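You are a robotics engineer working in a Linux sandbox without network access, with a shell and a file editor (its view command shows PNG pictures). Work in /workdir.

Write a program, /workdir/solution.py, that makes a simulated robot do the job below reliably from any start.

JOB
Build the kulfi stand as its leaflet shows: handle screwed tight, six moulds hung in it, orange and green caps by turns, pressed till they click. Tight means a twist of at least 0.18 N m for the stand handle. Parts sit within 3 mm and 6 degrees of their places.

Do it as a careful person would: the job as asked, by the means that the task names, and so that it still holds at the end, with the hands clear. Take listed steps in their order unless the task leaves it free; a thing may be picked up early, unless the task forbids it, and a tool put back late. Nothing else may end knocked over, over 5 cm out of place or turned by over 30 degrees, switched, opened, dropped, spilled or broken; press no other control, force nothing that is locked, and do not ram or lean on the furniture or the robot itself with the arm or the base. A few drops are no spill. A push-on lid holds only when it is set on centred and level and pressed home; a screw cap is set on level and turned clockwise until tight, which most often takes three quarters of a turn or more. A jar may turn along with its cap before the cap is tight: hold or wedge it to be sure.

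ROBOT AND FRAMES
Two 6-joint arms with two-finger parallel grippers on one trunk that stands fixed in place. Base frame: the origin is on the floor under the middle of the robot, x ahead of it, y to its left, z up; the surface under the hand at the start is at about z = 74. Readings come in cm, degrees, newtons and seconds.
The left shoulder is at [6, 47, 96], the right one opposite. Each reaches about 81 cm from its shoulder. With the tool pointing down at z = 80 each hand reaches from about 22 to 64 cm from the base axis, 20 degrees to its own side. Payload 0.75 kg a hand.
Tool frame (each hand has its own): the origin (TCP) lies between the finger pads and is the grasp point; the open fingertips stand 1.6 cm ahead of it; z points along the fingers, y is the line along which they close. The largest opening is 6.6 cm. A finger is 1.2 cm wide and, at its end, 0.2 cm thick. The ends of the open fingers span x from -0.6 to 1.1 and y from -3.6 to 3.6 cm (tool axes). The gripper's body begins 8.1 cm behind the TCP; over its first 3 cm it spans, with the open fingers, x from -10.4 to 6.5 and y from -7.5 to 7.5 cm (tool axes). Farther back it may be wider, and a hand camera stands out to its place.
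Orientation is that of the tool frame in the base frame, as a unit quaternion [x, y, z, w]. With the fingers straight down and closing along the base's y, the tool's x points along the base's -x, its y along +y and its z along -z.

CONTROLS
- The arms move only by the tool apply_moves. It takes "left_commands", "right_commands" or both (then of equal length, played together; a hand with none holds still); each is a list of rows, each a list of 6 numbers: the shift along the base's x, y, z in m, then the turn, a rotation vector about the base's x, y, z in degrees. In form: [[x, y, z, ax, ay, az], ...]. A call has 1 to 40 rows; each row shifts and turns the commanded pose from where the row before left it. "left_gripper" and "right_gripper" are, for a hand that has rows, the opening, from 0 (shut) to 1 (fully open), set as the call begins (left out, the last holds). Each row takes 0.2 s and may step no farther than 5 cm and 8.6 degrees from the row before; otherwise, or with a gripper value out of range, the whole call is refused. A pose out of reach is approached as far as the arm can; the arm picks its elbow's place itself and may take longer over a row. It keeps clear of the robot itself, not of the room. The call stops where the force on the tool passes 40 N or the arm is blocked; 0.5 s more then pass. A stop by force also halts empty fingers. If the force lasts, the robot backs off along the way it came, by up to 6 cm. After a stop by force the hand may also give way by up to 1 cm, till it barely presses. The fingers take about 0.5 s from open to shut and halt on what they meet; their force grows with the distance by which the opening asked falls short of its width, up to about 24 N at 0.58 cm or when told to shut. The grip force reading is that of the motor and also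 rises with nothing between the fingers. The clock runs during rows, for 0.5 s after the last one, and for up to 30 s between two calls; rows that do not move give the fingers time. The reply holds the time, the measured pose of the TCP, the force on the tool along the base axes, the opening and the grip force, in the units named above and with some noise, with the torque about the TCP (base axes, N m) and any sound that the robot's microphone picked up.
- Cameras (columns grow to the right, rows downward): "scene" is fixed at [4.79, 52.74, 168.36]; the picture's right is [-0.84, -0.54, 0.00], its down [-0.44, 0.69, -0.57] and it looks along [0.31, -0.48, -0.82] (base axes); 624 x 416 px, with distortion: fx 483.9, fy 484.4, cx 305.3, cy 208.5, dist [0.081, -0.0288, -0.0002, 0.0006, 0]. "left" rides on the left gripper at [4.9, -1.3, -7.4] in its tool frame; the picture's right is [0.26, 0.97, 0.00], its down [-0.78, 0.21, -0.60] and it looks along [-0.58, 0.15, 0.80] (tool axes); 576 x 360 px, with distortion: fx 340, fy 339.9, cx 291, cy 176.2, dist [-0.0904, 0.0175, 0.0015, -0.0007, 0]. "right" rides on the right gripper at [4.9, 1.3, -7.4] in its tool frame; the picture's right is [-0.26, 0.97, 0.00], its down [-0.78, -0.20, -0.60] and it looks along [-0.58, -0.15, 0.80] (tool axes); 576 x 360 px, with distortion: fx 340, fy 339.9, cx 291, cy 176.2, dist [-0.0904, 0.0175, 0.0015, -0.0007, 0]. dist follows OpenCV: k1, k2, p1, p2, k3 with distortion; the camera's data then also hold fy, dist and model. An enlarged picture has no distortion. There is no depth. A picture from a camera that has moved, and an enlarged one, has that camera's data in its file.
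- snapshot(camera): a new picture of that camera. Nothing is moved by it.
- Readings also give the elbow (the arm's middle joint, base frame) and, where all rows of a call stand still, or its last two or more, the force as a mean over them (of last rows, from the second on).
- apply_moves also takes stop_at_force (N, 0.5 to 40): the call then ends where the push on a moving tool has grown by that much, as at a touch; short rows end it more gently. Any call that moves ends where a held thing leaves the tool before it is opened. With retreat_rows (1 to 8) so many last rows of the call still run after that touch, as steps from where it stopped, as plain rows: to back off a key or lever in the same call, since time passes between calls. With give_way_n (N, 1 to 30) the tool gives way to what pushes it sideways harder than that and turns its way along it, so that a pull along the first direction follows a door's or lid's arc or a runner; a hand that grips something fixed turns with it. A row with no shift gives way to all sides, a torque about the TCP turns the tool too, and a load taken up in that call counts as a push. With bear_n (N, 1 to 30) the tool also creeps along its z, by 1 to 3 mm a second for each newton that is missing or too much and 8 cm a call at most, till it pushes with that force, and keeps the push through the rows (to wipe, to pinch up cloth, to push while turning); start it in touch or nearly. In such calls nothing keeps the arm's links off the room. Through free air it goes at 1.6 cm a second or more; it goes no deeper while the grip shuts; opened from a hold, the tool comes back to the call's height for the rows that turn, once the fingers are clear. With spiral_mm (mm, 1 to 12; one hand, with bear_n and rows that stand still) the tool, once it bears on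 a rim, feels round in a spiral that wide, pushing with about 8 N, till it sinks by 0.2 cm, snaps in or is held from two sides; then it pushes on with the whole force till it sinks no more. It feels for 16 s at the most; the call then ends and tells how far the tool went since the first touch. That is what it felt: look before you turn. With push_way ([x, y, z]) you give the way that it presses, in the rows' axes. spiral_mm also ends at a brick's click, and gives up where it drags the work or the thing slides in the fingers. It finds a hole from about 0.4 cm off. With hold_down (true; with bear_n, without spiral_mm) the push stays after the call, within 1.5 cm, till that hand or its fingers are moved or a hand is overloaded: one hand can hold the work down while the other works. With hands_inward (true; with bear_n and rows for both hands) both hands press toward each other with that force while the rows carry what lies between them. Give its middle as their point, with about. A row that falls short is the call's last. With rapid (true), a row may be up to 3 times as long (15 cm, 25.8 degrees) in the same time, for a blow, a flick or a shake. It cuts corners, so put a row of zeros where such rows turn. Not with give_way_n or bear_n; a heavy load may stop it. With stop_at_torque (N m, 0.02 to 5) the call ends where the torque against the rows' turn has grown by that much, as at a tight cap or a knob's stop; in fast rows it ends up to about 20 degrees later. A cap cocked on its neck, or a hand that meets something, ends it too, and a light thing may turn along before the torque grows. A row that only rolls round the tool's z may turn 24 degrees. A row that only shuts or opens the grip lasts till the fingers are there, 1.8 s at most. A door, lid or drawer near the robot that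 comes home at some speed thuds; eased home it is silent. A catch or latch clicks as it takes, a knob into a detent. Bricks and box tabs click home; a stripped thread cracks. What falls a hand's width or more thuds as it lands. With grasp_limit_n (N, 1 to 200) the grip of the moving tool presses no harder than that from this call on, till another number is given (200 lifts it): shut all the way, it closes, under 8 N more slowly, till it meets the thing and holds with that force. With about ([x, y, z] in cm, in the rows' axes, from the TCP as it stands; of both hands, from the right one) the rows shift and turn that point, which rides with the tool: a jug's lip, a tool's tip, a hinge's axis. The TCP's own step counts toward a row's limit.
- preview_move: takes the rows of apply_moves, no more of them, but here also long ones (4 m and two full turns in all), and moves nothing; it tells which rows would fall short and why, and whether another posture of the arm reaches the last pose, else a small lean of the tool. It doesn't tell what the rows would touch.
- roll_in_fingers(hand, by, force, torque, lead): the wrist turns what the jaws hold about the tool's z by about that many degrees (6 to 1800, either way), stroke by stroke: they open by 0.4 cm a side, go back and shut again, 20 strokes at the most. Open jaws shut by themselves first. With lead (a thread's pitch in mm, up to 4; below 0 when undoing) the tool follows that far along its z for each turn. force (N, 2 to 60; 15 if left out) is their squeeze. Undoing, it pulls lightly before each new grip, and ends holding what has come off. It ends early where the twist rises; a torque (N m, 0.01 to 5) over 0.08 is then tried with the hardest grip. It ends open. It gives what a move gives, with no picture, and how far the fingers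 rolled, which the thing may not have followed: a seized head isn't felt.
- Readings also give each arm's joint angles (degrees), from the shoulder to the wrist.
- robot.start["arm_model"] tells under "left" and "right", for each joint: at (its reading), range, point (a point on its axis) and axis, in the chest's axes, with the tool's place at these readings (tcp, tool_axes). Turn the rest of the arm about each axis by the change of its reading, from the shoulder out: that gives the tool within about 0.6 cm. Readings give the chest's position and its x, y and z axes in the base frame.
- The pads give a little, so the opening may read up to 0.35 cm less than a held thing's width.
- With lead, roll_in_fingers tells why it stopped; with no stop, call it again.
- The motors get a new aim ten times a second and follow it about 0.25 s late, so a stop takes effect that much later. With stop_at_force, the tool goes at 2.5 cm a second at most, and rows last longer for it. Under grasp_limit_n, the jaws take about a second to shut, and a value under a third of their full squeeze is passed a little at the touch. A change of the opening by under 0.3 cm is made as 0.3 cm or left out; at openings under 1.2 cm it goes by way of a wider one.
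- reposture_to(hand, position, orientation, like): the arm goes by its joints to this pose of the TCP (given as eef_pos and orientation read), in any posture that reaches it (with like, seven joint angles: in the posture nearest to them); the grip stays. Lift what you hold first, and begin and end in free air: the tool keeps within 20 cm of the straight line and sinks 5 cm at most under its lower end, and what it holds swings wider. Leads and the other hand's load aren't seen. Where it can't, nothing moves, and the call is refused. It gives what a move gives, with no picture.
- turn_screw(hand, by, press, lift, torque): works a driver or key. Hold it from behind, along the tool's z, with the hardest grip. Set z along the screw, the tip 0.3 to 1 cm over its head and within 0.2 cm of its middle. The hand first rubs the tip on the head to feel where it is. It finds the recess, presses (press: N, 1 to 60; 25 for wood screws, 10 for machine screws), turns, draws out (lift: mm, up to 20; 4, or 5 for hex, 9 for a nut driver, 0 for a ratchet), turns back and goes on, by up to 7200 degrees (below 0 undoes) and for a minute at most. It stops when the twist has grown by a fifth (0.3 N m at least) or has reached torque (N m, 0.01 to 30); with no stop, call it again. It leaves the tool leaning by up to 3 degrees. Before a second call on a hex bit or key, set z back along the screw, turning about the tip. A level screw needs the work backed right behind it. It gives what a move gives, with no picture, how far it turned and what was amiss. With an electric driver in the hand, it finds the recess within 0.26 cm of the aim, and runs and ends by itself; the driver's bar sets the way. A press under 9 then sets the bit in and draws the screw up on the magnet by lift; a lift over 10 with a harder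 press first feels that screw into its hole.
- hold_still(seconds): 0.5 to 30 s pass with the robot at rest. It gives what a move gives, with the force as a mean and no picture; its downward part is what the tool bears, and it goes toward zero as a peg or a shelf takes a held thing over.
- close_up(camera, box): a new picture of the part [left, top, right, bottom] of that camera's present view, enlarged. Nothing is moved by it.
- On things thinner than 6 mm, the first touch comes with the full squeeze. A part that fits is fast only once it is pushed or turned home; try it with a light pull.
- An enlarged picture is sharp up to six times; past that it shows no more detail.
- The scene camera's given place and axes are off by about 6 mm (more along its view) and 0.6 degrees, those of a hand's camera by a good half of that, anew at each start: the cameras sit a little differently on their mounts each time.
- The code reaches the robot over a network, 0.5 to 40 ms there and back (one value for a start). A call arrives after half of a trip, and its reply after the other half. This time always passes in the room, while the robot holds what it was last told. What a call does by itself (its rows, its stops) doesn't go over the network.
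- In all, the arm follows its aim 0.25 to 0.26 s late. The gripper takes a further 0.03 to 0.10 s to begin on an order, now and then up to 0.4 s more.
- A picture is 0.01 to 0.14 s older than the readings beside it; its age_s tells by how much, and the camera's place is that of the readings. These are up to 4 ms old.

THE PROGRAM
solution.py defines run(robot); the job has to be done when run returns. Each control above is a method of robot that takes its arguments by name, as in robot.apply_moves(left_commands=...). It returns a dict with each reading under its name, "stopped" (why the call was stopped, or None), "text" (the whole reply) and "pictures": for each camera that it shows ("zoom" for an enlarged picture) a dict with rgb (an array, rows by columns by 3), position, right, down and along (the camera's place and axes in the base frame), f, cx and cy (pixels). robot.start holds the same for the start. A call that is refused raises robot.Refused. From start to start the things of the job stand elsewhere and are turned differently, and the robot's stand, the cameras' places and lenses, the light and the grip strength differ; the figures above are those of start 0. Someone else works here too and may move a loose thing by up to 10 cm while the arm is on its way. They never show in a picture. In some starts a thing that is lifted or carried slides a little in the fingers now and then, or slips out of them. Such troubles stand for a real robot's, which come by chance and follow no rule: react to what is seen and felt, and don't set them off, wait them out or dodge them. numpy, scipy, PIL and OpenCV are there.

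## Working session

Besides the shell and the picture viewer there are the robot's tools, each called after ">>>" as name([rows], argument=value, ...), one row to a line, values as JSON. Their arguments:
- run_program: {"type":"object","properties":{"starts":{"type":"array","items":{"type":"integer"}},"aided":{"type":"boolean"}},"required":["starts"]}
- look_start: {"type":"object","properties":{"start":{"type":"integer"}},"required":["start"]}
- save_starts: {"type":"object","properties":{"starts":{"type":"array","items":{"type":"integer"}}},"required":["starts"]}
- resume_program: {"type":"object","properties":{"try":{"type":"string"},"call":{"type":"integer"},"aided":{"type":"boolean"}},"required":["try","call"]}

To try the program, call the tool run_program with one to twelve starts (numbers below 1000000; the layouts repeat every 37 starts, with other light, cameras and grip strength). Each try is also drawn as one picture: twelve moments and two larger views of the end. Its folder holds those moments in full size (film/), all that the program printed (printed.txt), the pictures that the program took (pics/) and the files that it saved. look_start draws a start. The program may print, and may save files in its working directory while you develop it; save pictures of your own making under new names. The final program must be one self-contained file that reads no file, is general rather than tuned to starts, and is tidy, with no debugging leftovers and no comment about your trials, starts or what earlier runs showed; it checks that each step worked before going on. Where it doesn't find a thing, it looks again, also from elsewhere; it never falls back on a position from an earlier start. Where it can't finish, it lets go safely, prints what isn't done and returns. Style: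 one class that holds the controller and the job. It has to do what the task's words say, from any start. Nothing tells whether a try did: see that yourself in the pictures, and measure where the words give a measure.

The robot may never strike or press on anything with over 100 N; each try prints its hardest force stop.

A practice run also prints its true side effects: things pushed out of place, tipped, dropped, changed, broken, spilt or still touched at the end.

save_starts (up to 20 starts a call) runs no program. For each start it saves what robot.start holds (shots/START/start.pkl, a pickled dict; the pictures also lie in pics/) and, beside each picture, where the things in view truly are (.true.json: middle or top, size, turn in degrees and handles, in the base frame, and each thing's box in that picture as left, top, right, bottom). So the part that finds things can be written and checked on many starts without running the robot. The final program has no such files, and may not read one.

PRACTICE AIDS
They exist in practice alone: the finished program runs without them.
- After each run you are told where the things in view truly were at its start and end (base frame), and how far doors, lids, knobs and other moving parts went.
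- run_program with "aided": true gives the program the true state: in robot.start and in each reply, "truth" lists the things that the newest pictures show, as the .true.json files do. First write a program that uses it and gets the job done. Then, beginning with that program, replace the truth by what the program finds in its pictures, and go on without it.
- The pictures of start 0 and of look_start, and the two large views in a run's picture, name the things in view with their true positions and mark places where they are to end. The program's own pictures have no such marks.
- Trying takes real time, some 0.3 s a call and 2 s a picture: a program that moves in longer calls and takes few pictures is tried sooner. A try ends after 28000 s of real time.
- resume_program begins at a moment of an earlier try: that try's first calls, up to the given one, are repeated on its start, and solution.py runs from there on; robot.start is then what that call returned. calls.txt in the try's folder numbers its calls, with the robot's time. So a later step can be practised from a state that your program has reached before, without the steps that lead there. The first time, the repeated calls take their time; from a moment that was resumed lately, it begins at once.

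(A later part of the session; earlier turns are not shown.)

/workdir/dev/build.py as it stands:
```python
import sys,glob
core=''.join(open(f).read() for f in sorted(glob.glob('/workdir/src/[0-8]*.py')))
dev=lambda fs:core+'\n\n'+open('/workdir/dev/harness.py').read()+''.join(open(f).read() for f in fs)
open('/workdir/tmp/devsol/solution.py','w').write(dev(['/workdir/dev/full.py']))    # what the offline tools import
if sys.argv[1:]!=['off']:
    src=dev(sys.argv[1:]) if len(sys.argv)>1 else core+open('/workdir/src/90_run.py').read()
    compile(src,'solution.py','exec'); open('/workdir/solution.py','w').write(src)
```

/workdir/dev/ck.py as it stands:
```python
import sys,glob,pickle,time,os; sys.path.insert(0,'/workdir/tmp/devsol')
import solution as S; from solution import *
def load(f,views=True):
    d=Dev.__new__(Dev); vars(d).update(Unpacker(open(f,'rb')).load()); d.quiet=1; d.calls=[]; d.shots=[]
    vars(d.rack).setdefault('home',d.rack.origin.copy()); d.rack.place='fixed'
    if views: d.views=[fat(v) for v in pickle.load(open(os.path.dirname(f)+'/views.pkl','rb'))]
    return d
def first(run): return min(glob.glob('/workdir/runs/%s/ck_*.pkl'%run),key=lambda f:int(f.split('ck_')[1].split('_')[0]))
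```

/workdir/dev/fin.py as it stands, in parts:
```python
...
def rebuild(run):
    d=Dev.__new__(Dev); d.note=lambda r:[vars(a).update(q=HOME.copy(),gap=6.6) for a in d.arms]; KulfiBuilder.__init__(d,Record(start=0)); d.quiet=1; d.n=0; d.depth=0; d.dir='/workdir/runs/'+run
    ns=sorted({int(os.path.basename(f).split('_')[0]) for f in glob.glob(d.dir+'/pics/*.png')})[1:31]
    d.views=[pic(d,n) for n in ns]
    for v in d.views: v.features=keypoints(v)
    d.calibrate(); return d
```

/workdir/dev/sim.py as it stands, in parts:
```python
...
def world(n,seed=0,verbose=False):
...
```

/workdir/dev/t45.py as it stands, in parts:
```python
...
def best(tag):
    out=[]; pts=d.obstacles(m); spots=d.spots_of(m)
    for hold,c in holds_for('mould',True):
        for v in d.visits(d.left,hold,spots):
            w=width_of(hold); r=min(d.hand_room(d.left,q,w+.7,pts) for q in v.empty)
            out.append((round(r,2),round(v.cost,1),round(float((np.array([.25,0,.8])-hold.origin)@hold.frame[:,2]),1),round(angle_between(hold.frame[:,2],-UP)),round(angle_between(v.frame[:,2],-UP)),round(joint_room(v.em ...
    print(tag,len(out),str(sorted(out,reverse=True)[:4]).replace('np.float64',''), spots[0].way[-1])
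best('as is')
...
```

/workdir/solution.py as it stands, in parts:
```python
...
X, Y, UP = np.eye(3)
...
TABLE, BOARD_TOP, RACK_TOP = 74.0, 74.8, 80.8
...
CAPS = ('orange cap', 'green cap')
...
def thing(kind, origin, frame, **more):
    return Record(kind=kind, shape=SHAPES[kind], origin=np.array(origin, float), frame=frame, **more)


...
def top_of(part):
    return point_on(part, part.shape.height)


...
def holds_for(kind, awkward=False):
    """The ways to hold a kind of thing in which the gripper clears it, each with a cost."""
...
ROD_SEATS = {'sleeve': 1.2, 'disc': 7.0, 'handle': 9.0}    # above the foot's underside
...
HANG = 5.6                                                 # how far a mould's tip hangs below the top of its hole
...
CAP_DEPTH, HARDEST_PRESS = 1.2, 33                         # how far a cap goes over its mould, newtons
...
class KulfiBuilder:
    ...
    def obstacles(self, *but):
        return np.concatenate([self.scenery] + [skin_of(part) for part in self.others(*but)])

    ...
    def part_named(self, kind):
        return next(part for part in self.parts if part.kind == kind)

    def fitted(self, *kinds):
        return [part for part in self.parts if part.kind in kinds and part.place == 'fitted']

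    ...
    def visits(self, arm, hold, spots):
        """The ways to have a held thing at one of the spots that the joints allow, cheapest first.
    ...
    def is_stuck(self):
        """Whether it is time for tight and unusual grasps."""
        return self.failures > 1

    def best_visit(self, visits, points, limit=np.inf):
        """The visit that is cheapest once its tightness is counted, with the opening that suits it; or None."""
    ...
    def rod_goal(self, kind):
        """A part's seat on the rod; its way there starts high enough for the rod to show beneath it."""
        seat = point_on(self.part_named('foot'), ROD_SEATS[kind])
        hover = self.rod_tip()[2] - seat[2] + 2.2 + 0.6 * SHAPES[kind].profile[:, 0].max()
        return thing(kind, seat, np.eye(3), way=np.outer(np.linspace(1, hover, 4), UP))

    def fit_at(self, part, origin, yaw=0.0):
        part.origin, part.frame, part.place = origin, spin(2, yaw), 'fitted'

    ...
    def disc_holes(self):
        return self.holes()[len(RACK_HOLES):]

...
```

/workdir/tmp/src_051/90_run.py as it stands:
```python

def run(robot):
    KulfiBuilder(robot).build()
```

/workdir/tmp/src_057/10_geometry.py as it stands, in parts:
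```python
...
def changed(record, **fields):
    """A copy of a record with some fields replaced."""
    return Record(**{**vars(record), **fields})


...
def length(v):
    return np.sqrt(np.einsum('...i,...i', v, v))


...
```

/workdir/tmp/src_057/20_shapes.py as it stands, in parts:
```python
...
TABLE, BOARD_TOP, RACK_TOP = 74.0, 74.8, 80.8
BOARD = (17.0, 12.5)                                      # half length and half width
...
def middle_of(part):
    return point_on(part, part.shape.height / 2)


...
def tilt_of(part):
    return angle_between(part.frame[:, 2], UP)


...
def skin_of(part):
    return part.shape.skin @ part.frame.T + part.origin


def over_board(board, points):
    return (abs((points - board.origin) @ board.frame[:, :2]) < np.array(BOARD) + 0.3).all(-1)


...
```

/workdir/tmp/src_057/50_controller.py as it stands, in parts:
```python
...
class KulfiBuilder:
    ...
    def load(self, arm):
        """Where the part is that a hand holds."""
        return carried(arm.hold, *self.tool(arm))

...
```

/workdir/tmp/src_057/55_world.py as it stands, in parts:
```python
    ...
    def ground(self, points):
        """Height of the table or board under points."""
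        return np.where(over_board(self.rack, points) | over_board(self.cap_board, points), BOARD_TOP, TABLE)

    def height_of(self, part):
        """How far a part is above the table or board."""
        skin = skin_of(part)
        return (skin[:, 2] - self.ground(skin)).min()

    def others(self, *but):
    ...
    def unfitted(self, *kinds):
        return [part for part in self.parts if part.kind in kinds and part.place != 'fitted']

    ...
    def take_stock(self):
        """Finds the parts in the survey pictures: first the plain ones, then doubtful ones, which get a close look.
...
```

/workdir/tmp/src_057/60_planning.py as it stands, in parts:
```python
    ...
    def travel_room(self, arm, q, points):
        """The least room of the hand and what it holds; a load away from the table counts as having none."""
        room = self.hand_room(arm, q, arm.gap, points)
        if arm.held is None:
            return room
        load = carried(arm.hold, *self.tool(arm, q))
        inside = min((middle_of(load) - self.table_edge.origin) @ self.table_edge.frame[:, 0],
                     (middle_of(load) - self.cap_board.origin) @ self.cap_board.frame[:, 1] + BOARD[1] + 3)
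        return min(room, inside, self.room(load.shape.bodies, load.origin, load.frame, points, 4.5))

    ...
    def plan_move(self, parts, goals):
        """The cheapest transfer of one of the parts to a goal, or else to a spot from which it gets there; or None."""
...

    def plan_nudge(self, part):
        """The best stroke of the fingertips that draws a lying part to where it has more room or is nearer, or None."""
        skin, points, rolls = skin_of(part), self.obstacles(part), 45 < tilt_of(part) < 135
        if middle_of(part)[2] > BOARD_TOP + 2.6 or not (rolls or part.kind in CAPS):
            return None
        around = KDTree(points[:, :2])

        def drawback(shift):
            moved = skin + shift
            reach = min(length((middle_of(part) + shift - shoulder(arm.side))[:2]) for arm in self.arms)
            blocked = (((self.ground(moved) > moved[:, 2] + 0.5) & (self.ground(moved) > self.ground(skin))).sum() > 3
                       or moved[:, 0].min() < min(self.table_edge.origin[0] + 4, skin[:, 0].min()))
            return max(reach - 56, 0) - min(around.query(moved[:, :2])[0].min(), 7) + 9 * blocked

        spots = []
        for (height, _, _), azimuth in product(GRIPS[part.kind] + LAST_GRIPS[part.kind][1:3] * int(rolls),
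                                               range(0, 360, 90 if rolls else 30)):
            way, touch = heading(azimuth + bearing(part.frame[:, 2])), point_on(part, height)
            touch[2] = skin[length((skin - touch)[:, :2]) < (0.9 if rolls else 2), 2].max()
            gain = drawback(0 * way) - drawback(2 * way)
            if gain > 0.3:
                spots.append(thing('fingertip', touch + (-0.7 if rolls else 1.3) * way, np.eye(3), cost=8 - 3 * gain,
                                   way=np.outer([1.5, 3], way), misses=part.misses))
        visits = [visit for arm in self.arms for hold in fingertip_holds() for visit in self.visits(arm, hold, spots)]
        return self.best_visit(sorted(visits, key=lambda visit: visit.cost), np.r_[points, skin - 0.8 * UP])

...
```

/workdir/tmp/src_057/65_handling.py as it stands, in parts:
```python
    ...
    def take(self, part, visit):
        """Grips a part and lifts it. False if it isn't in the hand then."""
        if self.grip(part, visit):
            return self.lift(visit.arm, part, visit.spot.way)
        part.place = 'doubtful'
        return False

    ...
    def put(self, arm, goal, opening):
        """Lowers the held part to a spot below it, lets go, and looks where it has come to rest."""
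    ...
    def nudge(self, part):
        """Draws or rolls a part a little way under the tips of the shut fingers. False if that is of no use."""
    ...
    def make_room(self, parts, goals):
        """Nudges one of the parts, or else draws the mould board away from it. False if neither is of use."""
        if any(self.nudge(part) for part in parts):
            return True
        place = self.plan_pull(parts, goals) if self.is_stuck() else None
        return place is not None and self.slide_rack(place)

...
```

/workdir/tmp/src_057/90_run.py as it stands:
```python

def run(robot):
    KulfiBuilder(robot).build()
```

View /workdir/tmp/va.png

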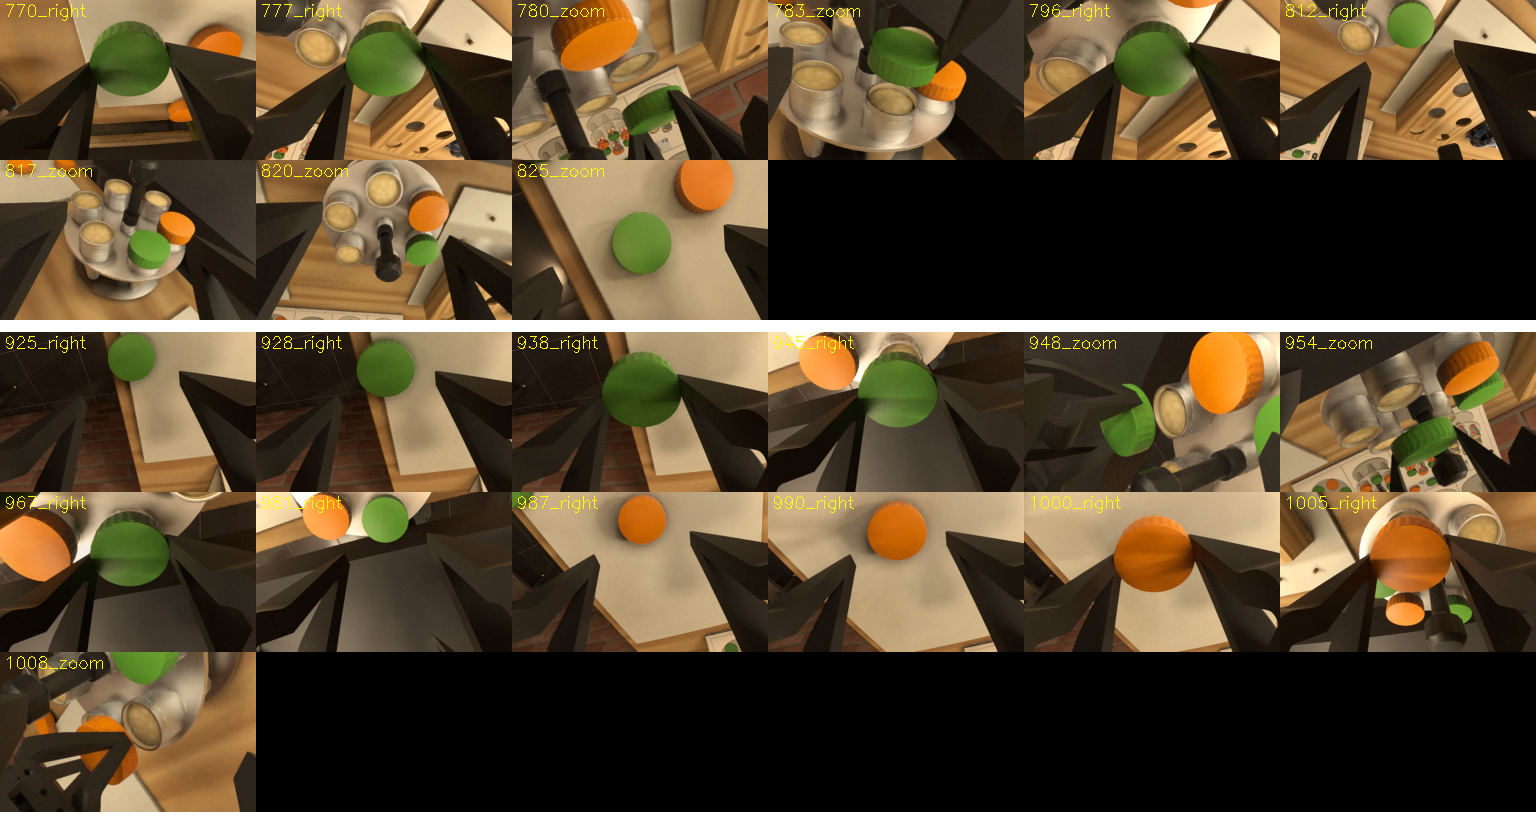

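```bash
cd /workdir && python3 dev/build.py off; cat dev/sim.py | head -150; ls shots | tr '\n' ' '; cat dev/fin.py | head -50
```

```text
"""kinematic dry run of the whole job from a checkpoint: python3 sim.py SEED START..."""
from ck import *
class Sim(Dev):
    width=0
    def say(s,*a):
        if s.verbose: print('%.0f'%(time.process_time()-s.c0)+' '*s.depth,*[brief(x) for x in a],flush=True)
    def follow(s,arm,path,*a,**kw):
        if time.process_time()-s.c0>250: raise RuntimeError('cpu')
        arm.q=arm.aim=np.array(path[-1]); arm.astray=False; return True
    def reposture(s,*a): return True
    def attempt(s,step): return step()
    def set_grip(s,arm,gap,**kw):
        arm.grip=gap; arm.gap=min(gap,6.6) if gap else s.width; return True
    def grip(s,part,visit):
        s.width=width_of(visit.hold)-.15; ok=super().grip(part,visit)
        s.log.append('%s%s%s'%(part.kind[0],'%.0f'%visit.cost if visit.cost>3 else '','~' if abs(visit.hold.frame[1,2])>.1 else '')+visit.arm.name[0].upper()+'!'*(not ok)); return ok
    def bring(s,arm,goals):
        v=super().bring(arm,goals); s.log[-1]+='?' if not v else '%.0f'%(v.cost-getattr(v.spot,'cost',0)) if v.cost-getattr(v.spot,'cost',0)>3 else ''; return v
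    def picture(s,arm,zoom=None):
        tcp,frame=s.tool(arm); return Record(eye=tcp+frame@lens_place(arm.side),rgb=None)
    def remeasure(s,*a): return 1.5
    def confirm(s,p): p.place='confirmed'
    def measure_hold(s,arm,*a): return s.load(arm)
    def measure_stand(s,*a): return True
    def view_stand(s,*a): return [1]
    def inspect(s): return True
    def release(s,arm,o):
        p=arm.held; r=super().release(arm,o)
        if p.kind!='foot' and not s.nested(p): k=skin_of(p); p.origin=p.origin+(s.ground(k)-k[:,2]).max()*UP
        return r
    def check_seat(s,p):
        s.fit_at(p,s.rod_goal(p.kind).origin,s.chance.random()*60); return True
    def plan_nudge(s,p): s.nv=super().plan_nudge(p); return s.nv
    def nudge(s,p):
        s.width=0; ok=super().nudge(p)
        if ok:
            w=s.nv.spot.way[-1]; s.log.append('N'+s.nv.arm.name[0].upper())
            if tilt_of(p)<45 or abs(unit(w)@p.frame[:,2])>.5: p.origin=p.origin+w
            elif p.kind!='mould': p.origin=p.origin+w/2
            else: a=point_on(p,-4); R=spin(2,7.5*np.sign(np.cross(p.frame[:,2],w)[2])); p.origin,p.frame=a+R@(p.origin-a),R@p.frame
        return ok
    def slide_rack(s,place):
        s.width=4.4; ok=super().slide_rack(place); s.log.append('RACK%d'%ok); return ok
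    def view_rack(s): pass
    def screw_handle(s): s.tight=True; return True
    def press_home(s,arm,seat): s.lower(arm,seat,UP); s.heard='snap'; return True
RUN={0:'028',1:'025',2:'028',3:'028',5:'028',27:'025'}
def world(n,seed=0,verbose=False):
    runs=[RUN[n]] if n in RUN else sorted({f.split('/')[3][:3] for f in glob.glob('/workdir/runs/*_start%d/ck_*stand.pkl'%n)})
    d=load(first('%s_start%d'%(runs[-1],n)),False); d.__class__=Sim; d.verbose=verbose; d.quiet=0; d.depth=0; d.log=[]; d.failures=0; d.said=''
    d.chance=np.random.default_rng(seed); d.c0=time.process_time()
    for v in d.lenses.values(): fat(v)
    if len(d.scenery[(d.scenery[:,2]<80)&(d.scenery[:,1]>d.rack.origin[1]+12)])<800:
        V=[fat(v) for v in pickle.load(open(os.path.dirname(first('%s_start%d'%(runs[-1],n)))+'/views.pkl','rb'))]
        space = d.rack.origin + box(np.arange(-25, 35, 0.7), np.arange(12, 36, 0.7), np.arange(-0.4, 5, 0.7))
        d.scenery=np.r_[d.scenery[~over_board(d.rack,d.scenery)],space[in_cloth(space,V)]]
    return d
def play(d,n):
    try: ok=d.assemble()
    except RuntimeError as e: ok=str(e)
    f=d.part_named('foot').origin
    print(n,'OK' if ok is True else 'FAIL',f[:2].round(),[int(length((f-shoulder(k))[:2])) for k in(-1,1)],'%.0fs'%(time.process_time()-d.c0),' '.join(d.log[:40]),flush=True)
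if __name__=='__main__':
    for n in map(int,sys.argv[2:]): play(world(n,int(sys.argv[1]),bool(os.environ.get('V'))),n)
0 1 10 11 12 13 14 15 16 17 18 19 2 20 21 22 23 24 25 26 27 28 29 3 30 31 32 33 34 35 36 4 5 6 7 8 9 """rebuild a calibrated builder from the pics/ of a final-build run"""
from ck import *
import json
from v import overlay; from mont import mont
def mount(side): return Rotation.from_matrix(np.c_[[-.26*side,.97,0],[-.78,-.205*side,-.6],[-.58,-.15*side,.8]]).as_matrix()
def pic(d,n,side=None,gap=6.6):
    f=glob.glob('%s/pics/%03d_*.png'%(d.dir,n))[0]; j=json.load(open(f[:-3]+'json')); side=side or (-1 if 'left' in f else 1)
    F=Rotation.from_matrix(np.c_[j['right'],j['down'],j['along']]).as_matrix(); tool=F@mount(side).T; eye=np.array(j['position'])
    q=inverse(side,eye-tool@lens_place(side),tool)
    return d.register(Record(rgb=cv2.imread(f)[...,::-1].copy(),side=side,q=q,read_pose=(eye,F),focal=np.array([j['f'],j.get('fy',j['f'])]),centre=np.array([j['cx'],j['cy']]),
        distortion=np.array(j.get('dist',np.zeros(5)),float),postures=[(q,gap) if s==side else (HOME,6.6) for s in(-1,1)],n=n))
def rebuild(run):
    d=Dev.__new__(Dev); d.note=lambda r:[vars(a).update(q=HOME.copy(),gap=6.6) for a in d.arms]; KulfiBuilder.__init__(d,Record(start=0)); d.quiet=1; d.n=0; d.depth=0; d.dir='/workdir/runs/'+run
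    ns=sorted({int(os.path.basename(f).split('_')[0]) for f in glob.glob(d.dir+'/pics/*.png')})[1:31]
    d.views=[pic(d,n) for n in ns]
    for v in d.views: v.features=keypoints(v)
    d.calibrate(); return d
```

```bash
cd /workdir/dev && cat > t62.py <<'E'
"""cheapest cap visit at the mould nearest to the robot, by stand place and disc yaw"""
from sim import *
d=world(13)
print('edge',d.table_edge.origin.round(1),'capboard',d.cap_board.origin.round(1))
def setup(xy,yaw):
    f=d.part_named('foot'); d.fit_at(f,np.r_[xy,TABLE])
    for k in ROD_SEATS: d.fit_at(d.part_named(k),d.rod_goal(k).origin,yaw)
    for m,h in zip([p for p in d.parts if p.kind=='mould'],d.disc_holes()): d.fit_at(m,h-HANG*UP)
for x in (27.5,28.3,29.1):
  for yaw in (0,10,20,30,40,50):
    setup([x,.7],yaw); out=[]
    for m in sorted(d.fitted('mould'),key=lambda m:m.origin[0])[:2]:
        seat=top_of(m)-CAP_DEPTH*UP; goal=thing(CAPS[1],seat,np.eye(3),way=np.outer([1.5,4],UP),push=HARDEST_PRESS,misses=0)
        pts=d.obstacles(); r=[]
        for d.failures in (0,2):
            vs=[v for arm in d.arms for h,c in holds_for(CAPS[1],d.is_stuck()) for v in [d.best_visit(d.visits(arm,h,[goal]),pts)] if v]
            r.append([min([round(v.cost,1) for v in vs if v.arm is a] or [None]) for a in d.arms])
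        out.append((m.origin[:2].round(1).tolist(),r))
    print(x,yaw,str(out).replace('np.float64',''),flush=True)
E
OMP_NUM_THREADS=1 timeout 550 python3 t62.py; grep -n "def base_room" -A12 ../solution.py; grep -n "def obstacles" -A10 ../solution.py; sed -n 1378,1394p ../solution.py
```

```text
edge [19.5  2.5 74. ] capboard [ 42.1 -30.4  74.8]
27.5 0 []
27.5 10 []
27.5 20 []
27.5 30 []
27.5 40 []
27.5 50 []
28.3 0 []
28.3 10 []
28.3 20 []
28.3 30 []
28.3 40 []
28.3 50 []
29.1 0 []
29.1 10 []
29.1 20 []
29.1 30 []
29.1 40 []
29.1 50 []
243:def base_room(side, q):
244-    """How far the hand stays from the robot's platform and from the arm's own column."""
245-    tcp, frame = forward(side, q)[:2]
246-    points = np.concatenate([body.corners for body in gripper(side, 50)]) @ frame.T + tcp
247-    platform = np.maximum(points[:, 0] - 19, points[:, 2] - 83.7)
248-    column = np.maximum(length((points - shoulder(side))[:, :2]) - 12, points[:, 2] - 102)
249-    return min(platform.min(), column.min())
250-
251-
252-def aimed_camera(side, target, distance, azimuth, lean, roll, rise=0.2):
253-    """Tool pose whose camera sees the target from a distance, leaning from straight down towards an azimuth."""
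254-    ray = unit(np.array([-0.58, -0.15 * side, 0.8]) + rise * np.array([0.78, 0.2 * side, 0.6]))
255-    frame = spin(2, azimuth) @ spin(1, -np.asarray(lean)) @ spin(2, roll) @ spin(1, 180) @ swing(ray, UP)
1220:    def obstacles(self, *but):
1221-        return np.concatenate([self.scenery] + [skin_of(part) for part in self.others(*but)])
1222-
1223-    def rate(self, guess, views, replaces=None, scale=1.0):
1224-        """Fits a guess, and rates by outline and colour how sure it is that such a part is there."""
1225-        blockers = self.blockers(guess, replaces)
1226-        found = fit(guess, views, scale * loose_spread(guess), blockers)
1227-        if found.kind in CAPS and 0.4 < found.support < 0.76 and middle_of(found)[2] < BOARD_TOP + 1.5:
1228-            found = max([found] + [fit(each, views, 0.7 * loose_spread(each), blockers) for each in over_edge(found)],
1229-                        key=lambda each: each.support)
1230-        found.rating = (found.support * (0.4 + 0.6 * min(1, 1.4 * tint_of(found, views, blockers)))
        corners = extent @ frame.T + origin
        local = (points[points[:, 2] > corners[:, 2].min() - 3] - origin) @ frame
        for axis, (low, high) in enumerate(zip(extent.min(0) - 3, extent.max(0) + 3)):
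            local = local[(local[:, axis] > low) & (local[:, axis] < high)]
        beside = (corners - self.rack.origin) @ self.rack.frame[:, 1] > BOARD[1] + 4
        above = (corners[:, 2] - self.ground(corners) - raised * beside).min()
        return min(above + np.clip(1.5 * above, 0, 0.35), *(distance_to(body, local).min(initial=3) for body in bodies))

    def hand_room(self, arm, q, gap, points):
        """The least room that fingers, gripper and forearm have in a posture."""
        tcp, frame, elbow, wrist = self.links(arm, q)
        bodies = gripper(arm.side, round(gap * 10))
        forearm = frame_along(unit(wrist - elbow))
        return min(self.room(bodies[:2], tcp, frame, points), self.room(bodies[2:], tcp, frame, points, 4.5) - 0.3,
                   self.room([FOREARM_BODY], elbow, forearm, points[points[:, 2] > wrist[2] - 8]) - 0.5,
                   base_room(arm.side, q))
```

```bash
cd /workdir/dev && grep -n "def holes" -A8 ../solution.py; sed -i "s/^d=world(13)/d=world(13); d.tight=True/" t62.py && OMP_NUM_THREADS=1 timeout 550 python3 t62.py
```

```text
1245:    def holes(self):
1246-        """The middles of the holes in which moulds may hang: the rack's, then the disc's once that is screwed down."""
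1247-        return np.concatenate([np.array([middle for middle, _ in each.shape.holes]) @ each.frame.T + each.origin
1248-                               for each in [self.rack] + (self.fitted('disc') if self.tight else [])])
1249-
1250-    def nests(self, kind):
1251-        """The origins at which a kind of part may stand in a hole, on the rod or on a mould."""
1252-        if kind == 'mould':
1253-            return list(self.holes() - HANG * UP)
edge [19.5  2.5 74. ] capboard [ 42.1 -30.4  74.8]
27.5 0 [([21.3, 0.7], [[(0.7), (0.5)], [(0.2), (0.2)]]), ([24.4, -4.7], [[(0.6), (0.6)], [(0.3), (0.3)]])]
27.5 10 [([21.4, -0.4], [[(1.1), (1.1)], [(0.3), (0.3)]]), ([23.5, 5.4], [[(0.7), (0.7)], [(0.3), (0.3)]])]
27.5 20 [([21.7, -1.4], [[(1.1), (1.1)], [(0.4), (0.4)]]), ([22.8, 4.7], [[(0.8), (0.7)], [(0.3), (0.3)]])]
27.5 30 [([22.1, 3.8], [[(0.6), (0.6)], [(0.3), (0.3)]]), ([22.1, -2.4], [[(0.6), (0.6)], [(0.3), (0.3)]])]
27.5 40 [([21.7, 2.8], [[(1.1), (1.4)], [(0.3), (0.5)]]), ([22.8, -3.3], [[(0.7), (0.7)], [(0.3), (0.3)]])]
27.5 50 [([21.4, 1.8], [[(1.1), (1.2)], [(0.3), (0.3)]]), ([23.5, -4.0], [[(0.7), (0.7)], [(0.3), (0.3)]])]
28.3 0 [([22.1, 0.7], [[(0.2), (0.2)], [(0.1), (0.1)]]), ([25.2, -4.7], [[(0.3), (0.3)], [(0.1), (0.1)]])]
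28.3 10 [([22.2, -0.4], [[(0.5), (0.5)], [(0.2), (0.2)]]), ([24.3, 5.4], [[(0.5), (0.4)], [(0.3), (0.3)]])]
28.3 20 [([22.5, -1.4], [[(0.7), (0.7)], [(0.2), (0.2)]]), ([23.6, 4.7], [[(0.6), (0.7)], [(0.3), (0.3)]])]
28.3 30 [([22.9, 3.8], [[(0.6), (0.6)], [(0.3), (0.3)]]), ([22.9, -2.4], [[(0.6), (0.6)], [(0.3), (0.3)]])]
28.3 40 [([22.5, 2.8], [[(0.7), (0.7)], [(0.3), (0.2)]]), ([23.6, -3.3], [[(0.7), (0.6)], [(0.3), (0.3)]])]
28.3 50 [([22.2, 1.8], [[(0.5), (0.7)], [(0.2), (0.2)]]), ([24.3, -4.0], [[(0.4), (0.4)], [(0.3), (0.3)]])]
29.1 0 [([22.9, 0.7], [[(0.2), (0.2)], [(0.1), (0.1)]]), ([26.0, -4.7], [[(0.2), (0.3)], [(0.1), (0.1)]])]
29.1 10 [([23.0, -0.4], [[(0.4), (0.4)], [(0.2), (0.2)]]), ([25.1, 5.4], [[(0.3), (0.4)], [(0.2), (0.3)]])]
29.1 20 [([23.3, -1.4], [[(0.4), (0.3)], [(0.1), (0.1)]]), ([24.4, 4.7], [[(0.5), (0.5)], [(0.1), (0.2)]])]
29.1 30 [([23.7, 3.8], [[(0.3), (0.2)], [(0.1), (0.2)]]), ([23.7, -2.4], [[(0.2), (0.1)], [(0.1), (0.1)]])]
29.1 40 [([23.3, 2.8], [[(0.3), (0.4)], [(0.1), (0.1)]]), ([24.4, -3.3], [[(0.5), (0.5)], [(0.2), (0.1)]])]
29.1 50 [([23.0, 1.8], [[(0.4), (0.4)], [(0.2), (0.2)]]), ([25.1, -4.0], [[(0.3), (0.3)], [(0.2), (0.2)]])]
```

```bash
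cd /workdir/dev && cat > t63.py <<'E'
from fin import *
import sim
d=rebuild('058_start161'); d.quiet=1
d.confirm=lambda p: setattr(p,'place','confirmed')
d.take_stock()
for p in d.parts: print(p.kind,middle_of(p).round(1),round(tilt_of(p)),p.place)
print('edge',d.table_edge.origin.round(1),'capboard',d.cap_board.origin.round(1),'scenery near',(length(d.scenery[:,:2]-[22,0])<20).sum(),(length(d.scenery[:,:2]-[36,-38])<20).sum())
del d.confirm, d.note; d.views=[]; d.lenses={}
pickle.dump(d,open('../tmp/d161.pkl','wb'))
E
OMP_NUM_THREADS=1 timeout 550 python3 t63.py; cat > t64.py <<'E'
from sim import *
d=pickle.load(open('../tmp/d161.pkl','rb')); d.tight=True
def setup(xy,yaw):
    f=d.part_named('foot'); d.fit_at(f,np.r_[xy,TABLE])
    for k in ROD_SEATS: d.fit_at(d.part_named(k),d.rod_goal(k).origin,yaw)
    for m,h in zip([p for p in d.parts if p.kind=='mould'],d.disc_holes()): d.fit_at(m,h-HANG*UP)
near=lambda ps,xy:min(ps,key=lambda p:length(middle_of(p)[:2]-xy))
o=near(d.unfitted(*CAPS),[26.5,-17.9]); g=near(d.unfitted(*CAPS),[35.9,-22.8])
for x in (27.5,28.3,29.1):
  for yaw in (6,12,18):
    setup([x,.7],yaw)
    for c,xy in ((o,[24.1,5.2]),(g,[30.2,6.6])): d.fit_at(c,top_of(near(d.fitted('mould'),xy))-CAP_DEPTH*UP)
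    m=near(d.fitted('mould'),[22.1,-.6]); seat=top_of(m)-CAP_DEPTH*UP; goal=thing(g.kind,seat,np.eye(3),way=np.outer([1.5,4],UP),push=HARDEST_PRESS,misses=0)
    r=[]
    for d.failures in (0,2):
        p=d.plan_move(d.unfitted(g.kind),[goal]); r.append(p and (round(float(p.cost),1),round(float(p.take.cost),1),round(float(p.put.cost),1),p.direct))
        vs=[v for arm in d.arms for h,c in holds_for(g.kind,d.is_stuck()) for v in [d.best_visit(d.visits(arm,h,[goal]),d.obstacles())] if v]; r.append(len(vs))
    print(x,yaw,m.origin[:2].round(1),r,flush=True)
E
OMP_NUM_THREADS=1 timeout 400 python3 t64.py
```

```text
foot [49.2  0.2 79.3] 0 loose
disc [ 49.5 -30.4  75.9] 1 loose
orange cap [ 26.4 -17.8  75.2] 13 loose
orange cap [ 33.7 -31.   75.5] 1 loose
orange cap [ 23.7 -30.4  75.2] 11 loose
green cap [ 36.  -38.3  75.5] 1 loose
green cap [ 35.9 -22.7  75.6] 2 loose
green cap [ 24.8 -42.1  75.4] 11 loose
handle [24.  18.6 75.7] 94 loose
sleeve [27.1 23.6 77.6] 0 loose
mould [40.1 14.7 79.5] 1 loose
mould [36.7 30.1 79.7] 1 loose
mould [44.6 30.3 80. ] 1 loose
mould [44.7 22.2 79.9] 1 loose
mould [52.8 30.2 79.8] 0 loose
mould [57.  15.9 79.5] 0 loose
edge [19.3  2.5 74. ] capboard [ 42.  -30.4  74.8] scenery near 0 0
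27.5 6 [21.3  0.1] [(5.1, 0.6, 3.9, True), 2, (4.6, 0.2, 2.4, True), 22]
27.5 12 [21.4 -0.6] [None, 0, (5.0, 0.1, 2.9, True), 23]
27.5 18 [21.6 -1.2] [None, 0, (5.3, 0.1, 3.2, True), 25]
28.3 6 [22.1  0.1] [(2.4, 0.6, 1.2, True), 10, (2.4, 0.6, 1.2, True), 37]
28.3 12 [22.2 -0.6] [(3.2, 0.6, 1.9, True), 3, (3.2, 0.6, 1.9, True), 33]
28.3 18 [22.4 -1.2] [(4.4, 0.6, 3.2, True), 2, (4.3, 0.1, 1.6, True), 31]
29.1 6 [22.9  0.1] [(1.0, 0.5, 0.5, True), 10, (1.0, 0.5, 0.5, True), 41]
29.1 12 [23.  -0.6] [(1.5, 0.5, 1.0, True), 11, (1.5, 0.5, 1.0, True), 41]
29.1 18 [23.2 -1.2] [(2.0, 0.6, 0.8, True), 11, (2.0, 0.6, 0.8, True), 41]
```

```bash
cd /workdir && cat > tmp/e59.py <<'E'
import sys; sys.path.insert(0,'dev'); from ed import *
import glob
def where(t): return [f for f in sorted(glob.glob('src/*.py')) if t in open(f).read()][0]
def rep(a,b): sub(where(a),a,b)
rep('''        return np.where(over_board(self.rack, points) | over_board(self.cap_board, points), BOARD_TOP, TABLE)
''','''        return np.where(over_board(self.rack, points) | over_board(self.cap_board, points), BOARD_TOP, TABLE)

    def margins(self, points):
        """How far points stay from the table's front edge, and from its side just beyond the cap board."""
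        return np.array([np.min((points - self.table_edge.origin) @ self.table_edge.frame[:, 0]),
                         np.min((points - self.cap_board.origin) @ self.cap_board.frame[:, 1]) + BOARD[1] + 3])
''')
rep('''        inside = min((middle_of(load) - self.table_edge.origin) @ self.table_edge.frame[:, 0],
                     (middle_of(load) - self.cap_board.origin) @ self.cap_board.frame[:, 1] + BOARD[1] + 3)
''','''        inside = self.margins(middle_of(load)).min()
''')
rep('''or moved[:, 0].min() < min(self.table_edge.origin[0] + 4, skin[:, 0].min()))''','''or (self.margins(moved) < np.minimum(self.margins(skin), 4)).any())''')
rep('''False if neither is of use."""
        if any(self.nudge(part) for part in parts):''','''False if neither is of use."""
        points, holds = self.obstacles(*parts), holds_for(goals[0].kind, self.is_stuck())
        if not any(self.best_visit(self.visits(arm, hold, goals), points) for arm in self.arms for hold, _ in holds):
            return False
        if any(self.nudge(part) for part in parts):''')
E
python3 tmp/e59.py && python3 dev/build.py off && diff -r tmp/src_057 src; grep -n "self.fetch(\|self.deliver(\|make_room" src/*.py; grep -n "def plan_pull" -A28 src/*.py | cut -d- -f3-; grep -n "def put_aside" -A14 src/*.py | cut -d- -f3-
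```

```text
diff -r tmp/src_057/55_world.py src/55_world.py
6a7,11
>     def margins(self, points):
>         """How far points stay from the table's front edge, and from its side just beyond the cap board."""
>         return np.array([np.min((points - self.table_edge.origin) @ self.table_edge.frame[:, 0]),
>                          np.min((points - self.cap_board.origin) @ self.cap_board.frame[:, 1]) + BOARD[1] + 3])
> 
diff -r tmp/src_057/60_planning.py src/60_planning.py
39,40c39
<         inside = min((middle_of(load) - self.table_edge.origin) @ self.table_edge.frame[:, 0],
<                      (middle_of(load) - self.cap_board.origin) @ self.cap_board.frame[:, 1] + BOARD[1] + 3)
---
>         inside = self.margins(middle_of(load)).min()
252c251
<                        or moved[:, 0].min() < min(self.table_edge.origin[0] + 4, skin[:, 0].min()))
---
>                        or (self.margins(moved) < np.minimum(self.margins(skin), 4)).any())
diff -r tmp/src_057/65_handling.py src/65_handling.py
390a391,393
>         points, holds = self.obstacles(*parts), holds_for(goals[0].kind, self.is_stuck())
>         if not any(self.best_visit(self.visits(arm, hold, goals), points) for arm in self.arms for hold, _ in holds):
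>             return False
src/65_handling.py:389:    def make_room(self, parts, goals):
src/65_handling.py:413:                if not (self.failures and self.make_room(found, goals)):
src/65_handling.py:425:        arm = self.fetch(parts, goals)
src/65_handling.py:431:        visit = self.deliver([part], self.parking_spots(part, area))
src/70_job.py:188:        visit = self.deliver([part], [self.rod_goal(kind)])
src/70_job.py:289:            arm = parts and goals and self.fetch(parts, self.hole_spots(goals))
src/70_job.py:357:        visit = self.deliver(self.unfitted(*kinds), [goal])
src/60_planning.py:266:    def plan_pull(self, parts, goals):
        """A place nearer to the robot for the mould board, if that frees a part that lies behind the rack; or None."""
        rack, home = self.rack, self.rack.origin
        behind = [part for part in parts if (middle_of(part) - home) @ rack.frame[:, 0] > BOARD[0]]
        beside = [part for part in self.others() if not over_board(rack, middle_of(part))]
        rack.origin = place = rack.home - 11 * rack.frame[:, 0]
        helps = (length(place - home) > 2 and not any(over_board(rack, skin_of(part)).any() for part in beside)
                 and (any(self.plan_nudge(part) for part in behind) or self.plan_move(behind, goals)))
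        rack.origin = home
        return place if helps else None

    def viewpoints(self, arm, point, distances, leans, seen):
        """Free postures from which the arm's camera sees a point: near the present one, unlike the views seen."""
        grid = np.array(list(product(distances, range(0, 360, 15), leans, range(0, 360, 20))), float).T
        tcps, frames = aimed_camera(arm.side, point, *grid)
        qs, eyes = self.joints_for(arm, tcps, frames), tcps + frames @ lens_place(arm.side)
        cost = (0.004 * length(qs - arm.q) + 0.02 * grid[0] + np.maximum(1 - joint_room(qs) / 12, 0)
                + 0.15 * self.chance.random(len(qs)))
        for view in seen:
            cost += 4 * np.maximum(1 - angle_between(eyes - point, view.eye - point) / 70, 0)
        other = self.other(arm)
        bodies = bodies_of(part for part in self.others() if length(skin_of(part) - point).min() > 2.3)
        bodies += [PLATFORM, *self.leaflet, *(self.arm_bodies(other)[2:] if other.held else [])]
        points = self.surroundings(arm) if other.held else self.obstacles()
        probes = point + 1.2 * np.r_[np.zeros((1, 3)), heading(90.0 * np.arange(4)), [UP]]
        given = []
        for covered, k in product((1, 4, 6), [k for k in np.argsort(cost) if joint_room(qs[k]) > 3][:400]):
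            if (all(length(qs[k] - q) > 30 for q in given) and hidden(probes, eyes[k], bodies).sum() <= covered
                    and self.hand_room(arm, qs[k], FULL_GAP, points) > 2.3):
src/65_handling.py:429:    def put_aside(self, part, area):
        """Moves a loose part to a spot away from an area, given by points."""
        visit = self.deliver([part], self.parking_spots(part, area))
        return bool(visit) and self.put(visit.arm, visit.spot, visit.opening)
```

```bash
cd /workdir && cp tmp/src_057/65_handling.py src/65_handling.py && cat > tmp/e59.py <<'E'
import sys; sys.path.insert(0,'dev'); from ed import *
sub('src/65_handling.py','if any(self.nudge(part) for part in parts):','if any(self.reaches(part, goals) and self.nudge(part) for part in parts):')
sub('src/60_planning.py','''    def plan_nudge(self, part):''','''    def reaches(self, part, goals):
        """Whether a hand could put a part at one of the goals, given a free choice of hold."""
        points, holds = self.obstacles(part), holds_for(part.kind, self.is_stuck())
        return any(self.best_visit(self.visits(arm, hold, goals), points) for arm in self.arms for hold, _ in holds)

    def plan_nudge(self, part):''')
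E
python3 tmp/e59.py && python3 dev/build.py off && cd dev && cat >> t64.py <<'E'
setup([27.5,.7],12)
for c,xy in ((o,[24.1,5.2]),(g,[30.2,6.6])): d.fit_at(c,top_of(near(d.fitted('mould'),xy))-CAP_DEPTH*UP)
m=near(d.fitted('mould'),[22.1,-.6]); goal=changed(goal,origin=top_of(m)-CAP_DEPTH*UP)
for d.failures in (1,2):
    for c in d.unfitted(*CAPS):
        v=d.plan_nudge(c); print(d.failures,middle_of(c).round(1),'margins',d.margins(skin_of(c)).round(1),'reaches',d.reaches(c,[goal]),'nudge',v and v.spot.way[-1].round(1))
E
OMP_NUM_THREADS=1 python3 t64.py | tail -8; cd ..; timeout 500 ./s 1 16 19 32 13
```

```text
1 [ 33.7 -31.   75.5] margins [11.7 12.6] reaches False nudge [0.3 3.  0. ]
1 [ 23.7 -30.4  75.2] margins [ 1.7 13.3] reaches False nudge None
1 [ 36.  -38.3  75.5] margins [14.   5.3] reaches False nudge [ 2.8 -1.   0. ]
1 [ 24.8 -42.1  75.4] margins [2.7 1.5] reaches False nudge None
2 [ 33.7 -31.   75.5] margins [11.7 12.6] reaches True nudge [0.3 3.  0. ]
2 [ 23.7 -30.4  75.2] margins [ 1.7 13.3] reaches True nudge None
2 [ 36.  -38.3  75.5] margins [14.   5.3] reaches True nudge [ 2.8 -1.   0. ]
2 [ 24.8 -42.1  75.4] margins [2.7 1.5] reaches True nudge None
16 FAIL [38. -8.] [63, 50] 79s fR sL dR hL mL mL mL mL mL mR mL mL mL mL mL
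19 OK [ 49. -14.] [74, 53] 79s oR fR sR dR hR mL mL mR mL mR m5L mR mL mR mR m11L mR gR oR oR gR gR oR
13 OK [28. -0.] [52, 51] 45s fL sL dR hL hR mL mL mL mL mL mL oR gR gR4 oR oR gR
32 OK [43. 13.] [50, 70] 142s fL sL dR hL mL mL mL mL mL m5L6 mR mL RACK1 m4L4 mL mL oL gR gR gL oR oR gR RACK1
```

```bash
cd /workdir; cp tmp/devsol/solution.py tmp/new_off.py; cp tmp/solution_057.py tmp/devsol/solution.py; echo OLD; (timeout 280 ./s 1 16 & timeout 280 ./s 2 16; wait); cp tmp/new_off.py tmp/devsol/solution.py; echo NEW; (V=1 N=45 timeout 280 ./s 1 16 | cut -c1-170 > tmp/o1.txt & timeout 280 ./s 2 16; wait); cat tmp/o1.txt
```

```text
OLD
    class Sim(Dev):
              ^^^
NameError: name 'Dev' is not defined
    class Sim(Dev):
              ^^^
NameError: name 'Dev' is not defined
NEW
16 FAIL [38. -8.] [63, 50] 70s fR sL dR hL mL mL mL mL mR mL mL mR mR mR mR
72   > nudge mould[64.78  4.09 75.79] t76.8
72    plan_nudge mould[64.78  4.09 75.79] t76.8 = visit(left lean-60 tilt60 az165 c7.74 o1.6)
72   nudge = False
72   plan_move = None
72   plan_pull [mould[64.78  4.09 75.79] t76.8] [mould[33.75 -3.07 80.33] t0.0] = None
72  fetch = None
72 hang_mould = False
72 > hang_mould
72  > fetch [mould[64.78  4.09 75.79] t76.8] [mould[33.75 -3.07 80.33] t0.0]
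73   plan_move = None
73   plan_clearing = None
73   > nudge mould[64.78  4.09 75.79] t76.8
73    plan_nudge mould[64.78  4.09 75.79] t76.8 = visit(left lean-60 tilt60 az165 c7.74 o1.6)
73   nudge = False
73   plan_move = None
73   plan_pull [mould[64.78  4.09 75.79] t76.8] [mould[33.75 -3.07 80.33] t0.0] = None
73  fetch = None
73  > fetch [mould[ 42.23 -12.12  80.33] t0.0, mould[31.96 -9.01 80.33] t0.0 ..5] [mould[33.75 -3.07 80.33] t0.0]
74   plan_move = plan(0.51 visit(left lean-10 tilt10 az105 c0.19 o5.8) -> visit(left lean-10 tilt10 az105 c0.19 o5.8))
74   > take mould[39.79 -1.66 80.33] t0.0 visit(left lean-10 tilt10 az105 c0.19 o5.8)
74    grip = True
74    lift = True
74   take = True
74  fetch = left
74  bring = visit(left lean-10 tilt10 az105 c0.19 o5.8)
75  look_at = [pic0, pic0]
75  sight = True
75  > put left mould[33.75 -3.07 80.33] t0.0 5.80
75   > enters_hole left mould[33.75 -3.07 80.33] t0.0
75   enters_hole = True
75   release left 5.80 = pic0
75  put = True
75 hang_mould = False
75 > hang_mould
75  > fetch [mould[64.78  4.09 75.79] t76.8] [mould[39.79 -1.66 80.33] t0.0]
76   plan_move = None
76   plan_clearing = None
76   > nudge mould[64.78  4.09 75.79] t76.8
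76    plan_nudge mould[64.78  4.09 75.79] t76.8 = visit(left lean-60 tilt60 az165 c7.74 o1.6)
76   nudge = False
76   plan_move = None
76   plan_pull [mould[64.78  4.09 75.79] t76.8] [mould[39.79 -1.66 80.33] t0.0] = None
76  fetch = None
76 hang_mould = False
16 FAIL [38. -8.] [63, 50] 76s fR sL dR hL mL mL mL mL mL mR mL mL mL mL mL
```

```bash
cd /workdir && sed -i 's/s.width=0; ok=super().nudge(p)/s.width=0; super().nudge(p); ok=bool(s.nv)/' dev/sim.py && (timeout 560 ./s 1 16 32 19 17 & wait) ; timeout 200 ./s 2 16 25
```

```text
16 OK [38. -8.] [63, 50] 67s fR sL dR hL mL mL mL mL mL mR mL NL NL m7L3 oR gR gR oR oR gR
19 OK [ 49. -14.] [74, 53] 57s oR fR sR dR hR mL mL mR mL mR m5L mR mL mR NL NL m7L mL gR oR oR gR gR oR
32 OK [43. 13.] [50, 70] 134s fL sL dR hL mL mL mL mL NL NL NL NL NL mL mL mL mL RACK1 m4L4 mL mL oL gR gR gL oR oR gR RACK1
17 OK [38. -5.] [60, 53] 63s fR sL dR hL mR m6L mR mL mL mL mL gR oR oR gR gR oR
    local = (points - view.eye) @ view.frame
                                  ^^^^^^^^^^
AttributeError: 'types.SimpleNamespace' object has no attribute 'frame'
16 OK [38. -8.] [63, 50] 71s fR sL dR hL mL mL mL mL mR mL mL NL NL m7L mL oR gR gR oR oR gR
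```

```bash
cd /workdir && (V=1 N=48 timeout 280 ./s 2 25 | grep -v "\^\^" | cut -c1-150 > tmp/o1.txt & V=1 N=2000 timeout 400 ./s 1 32 | grep -E "plan_nudge|plan_pull" | cut -c1-150 > tmp/o2.txt; wait); grep -v "in wrap\|return f(\|r=f(" tmp/o1.txt | tail -32; cat tmp/o2.txt
```

```text
    for n in map(int,sys.argv[2:]): play(world(n,int(sys.argv[1]),bool(os.environ.get('V'))),n)
  File "/workdir/dev/sim.py", line 59, in play
    try: ok=d.assemble()
  File "/workdir/tmp/devsol/solution.py", line 2521, in assemble
    self.failures = 0 if steps and self.attempt(steps[0].do) else self.failures + 1
  File "/workdir/dev/sim.py", line 11, in attempt
    def attempt(s,step): return step()
  File "/workdir/tmp/devsol/solution.py", line 2628, in method
    try: r=getattr(KulfiBuilder,name)(s,*a,**kw)
  File "/workdir/tmp/devsol/solution.py", line 2387, in hang_mould
    arm = parts and goals and self.fetch(parts, self.hole_spots(goals))
  File "/workdir/tmp/devsol/solution.py", line 2628, in method
    try: r=getattr(KulfiBuilder,name)(s,*a,**kw)
  File "/workdir/tmp/devsol/solution.py", line 2071, in fetch
    found = [part for part in parts if self.locate(part)]
  File "/workdir/tmp/devsol/solution.py", line 1834, in locate
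    self.search_for(part, centre)
  File "/workdir/tmp/devsol/solution.py", line 2628, in method
    try: r=getattr(KulfiBuilder,name)(s,*a,**kw)
  File "/workdir/tmp/devsol/solution.py", line 1794, in search_for
    found = self.candidates(part.kind, self.nested_poses(part.kind), views, 60, part)
  File "/workdir/tmp/devsol/solution.py", line 2628, in method
    try: r=getattr(KulfiBuilder,name)(s,*a,**kw)
  File "/workdir/tmp/devsol/solution.py", line 1329, in candidates
    tries.append((guess, rated(guess)))
  File "/workdir/tmp/devsol/solution.py", line 1323, in rated
    return self.rate(guess, views_of(middle_of(guess), views, 8), replaces, scale)
  File "/workdir/tmp/devsol/solution.py", line 927, in views_of
    merits = [(in_picture(view, project(view, probes)) & ((probes - view.eye) @ view.frame[:, 2] > 3)
  File "/workdir/tmp/devsol/solution.py", line 527, in project
    local = (points - view.eye) @ view.frame
AttributeError: 'types.SimpleNamespace' object has no attribute 'frame'
13    plan_nudge mould[77.22 41.17 75.66] t76.4 = None
13    plan_nudge mould[70.1  54.72 75.89] t75.8 = visit(left lean-35 tilt35 az-150 c2.49 o1.6)
15    plan_nudge mould[77.22 41.17 75.66] t76.4 = None
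15    plan_nudge mould[69.06 54.57 75.89] t75.8 = visit(left lean-35 tilt35 az-150 c2.45 o1.6)
18    plan_nudge mould[77.22 41.17 75.66] t76.4 = None
18    plan_nudge mould[68.05 54.28 75.89] t75.8 = visit(left lean-20 tilt20 az180 c2.52 o1.6)
21    plan_nudge mould[77.22 41.17 75.66] t76.4 = None
21    plan_nudge mould[67.08 53.87 75.89] t75.8 = visit(left lean-20 tilt20 az180 c2.65 o1.6)
25    plan_nudge mould[77.22 41.17 75.66] t76.4 = None
25    plan_nudge mould[66.17 53.33 75.89] t75.8 = visit(left lean-20 tilt20 az180 c2.93 o1.6)
30    plan_nudge mould[77.22 41.17 75.66] t76.4 = None
38    plan_nudge mould[65.35 52.68 75.89] t75.8 = None
57    plan_nudge mould[77.22 41.17 75.66] t76.4 = None
60    plan_nudge mould[77.22 41.17 75.66] t76.4 = None
60   plan_nudge mould[77.22 41.17 75.66] t76.4 = visit(left lean-40 tilt40 az180 c3.60 o1.6)
60   plan_pull [mould[77.22 41.17 75.66] t76.4] [mould[38.88  8.85 80.33] t0.0] = [44.86 36.33 74.85]
```

```bash
cd /workdir && python3 dev/build.py && python3 dev/lint.py && cp -r src tmp/src_059 && cp solution.py tmp/solution_059.py && diff tmp/solution_057.py solution.py | grep -c '^[<>]'
```

```text
undefined {'error'}
undefined self set()
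unused {'__init__'}
long [] lines 2547
17
```

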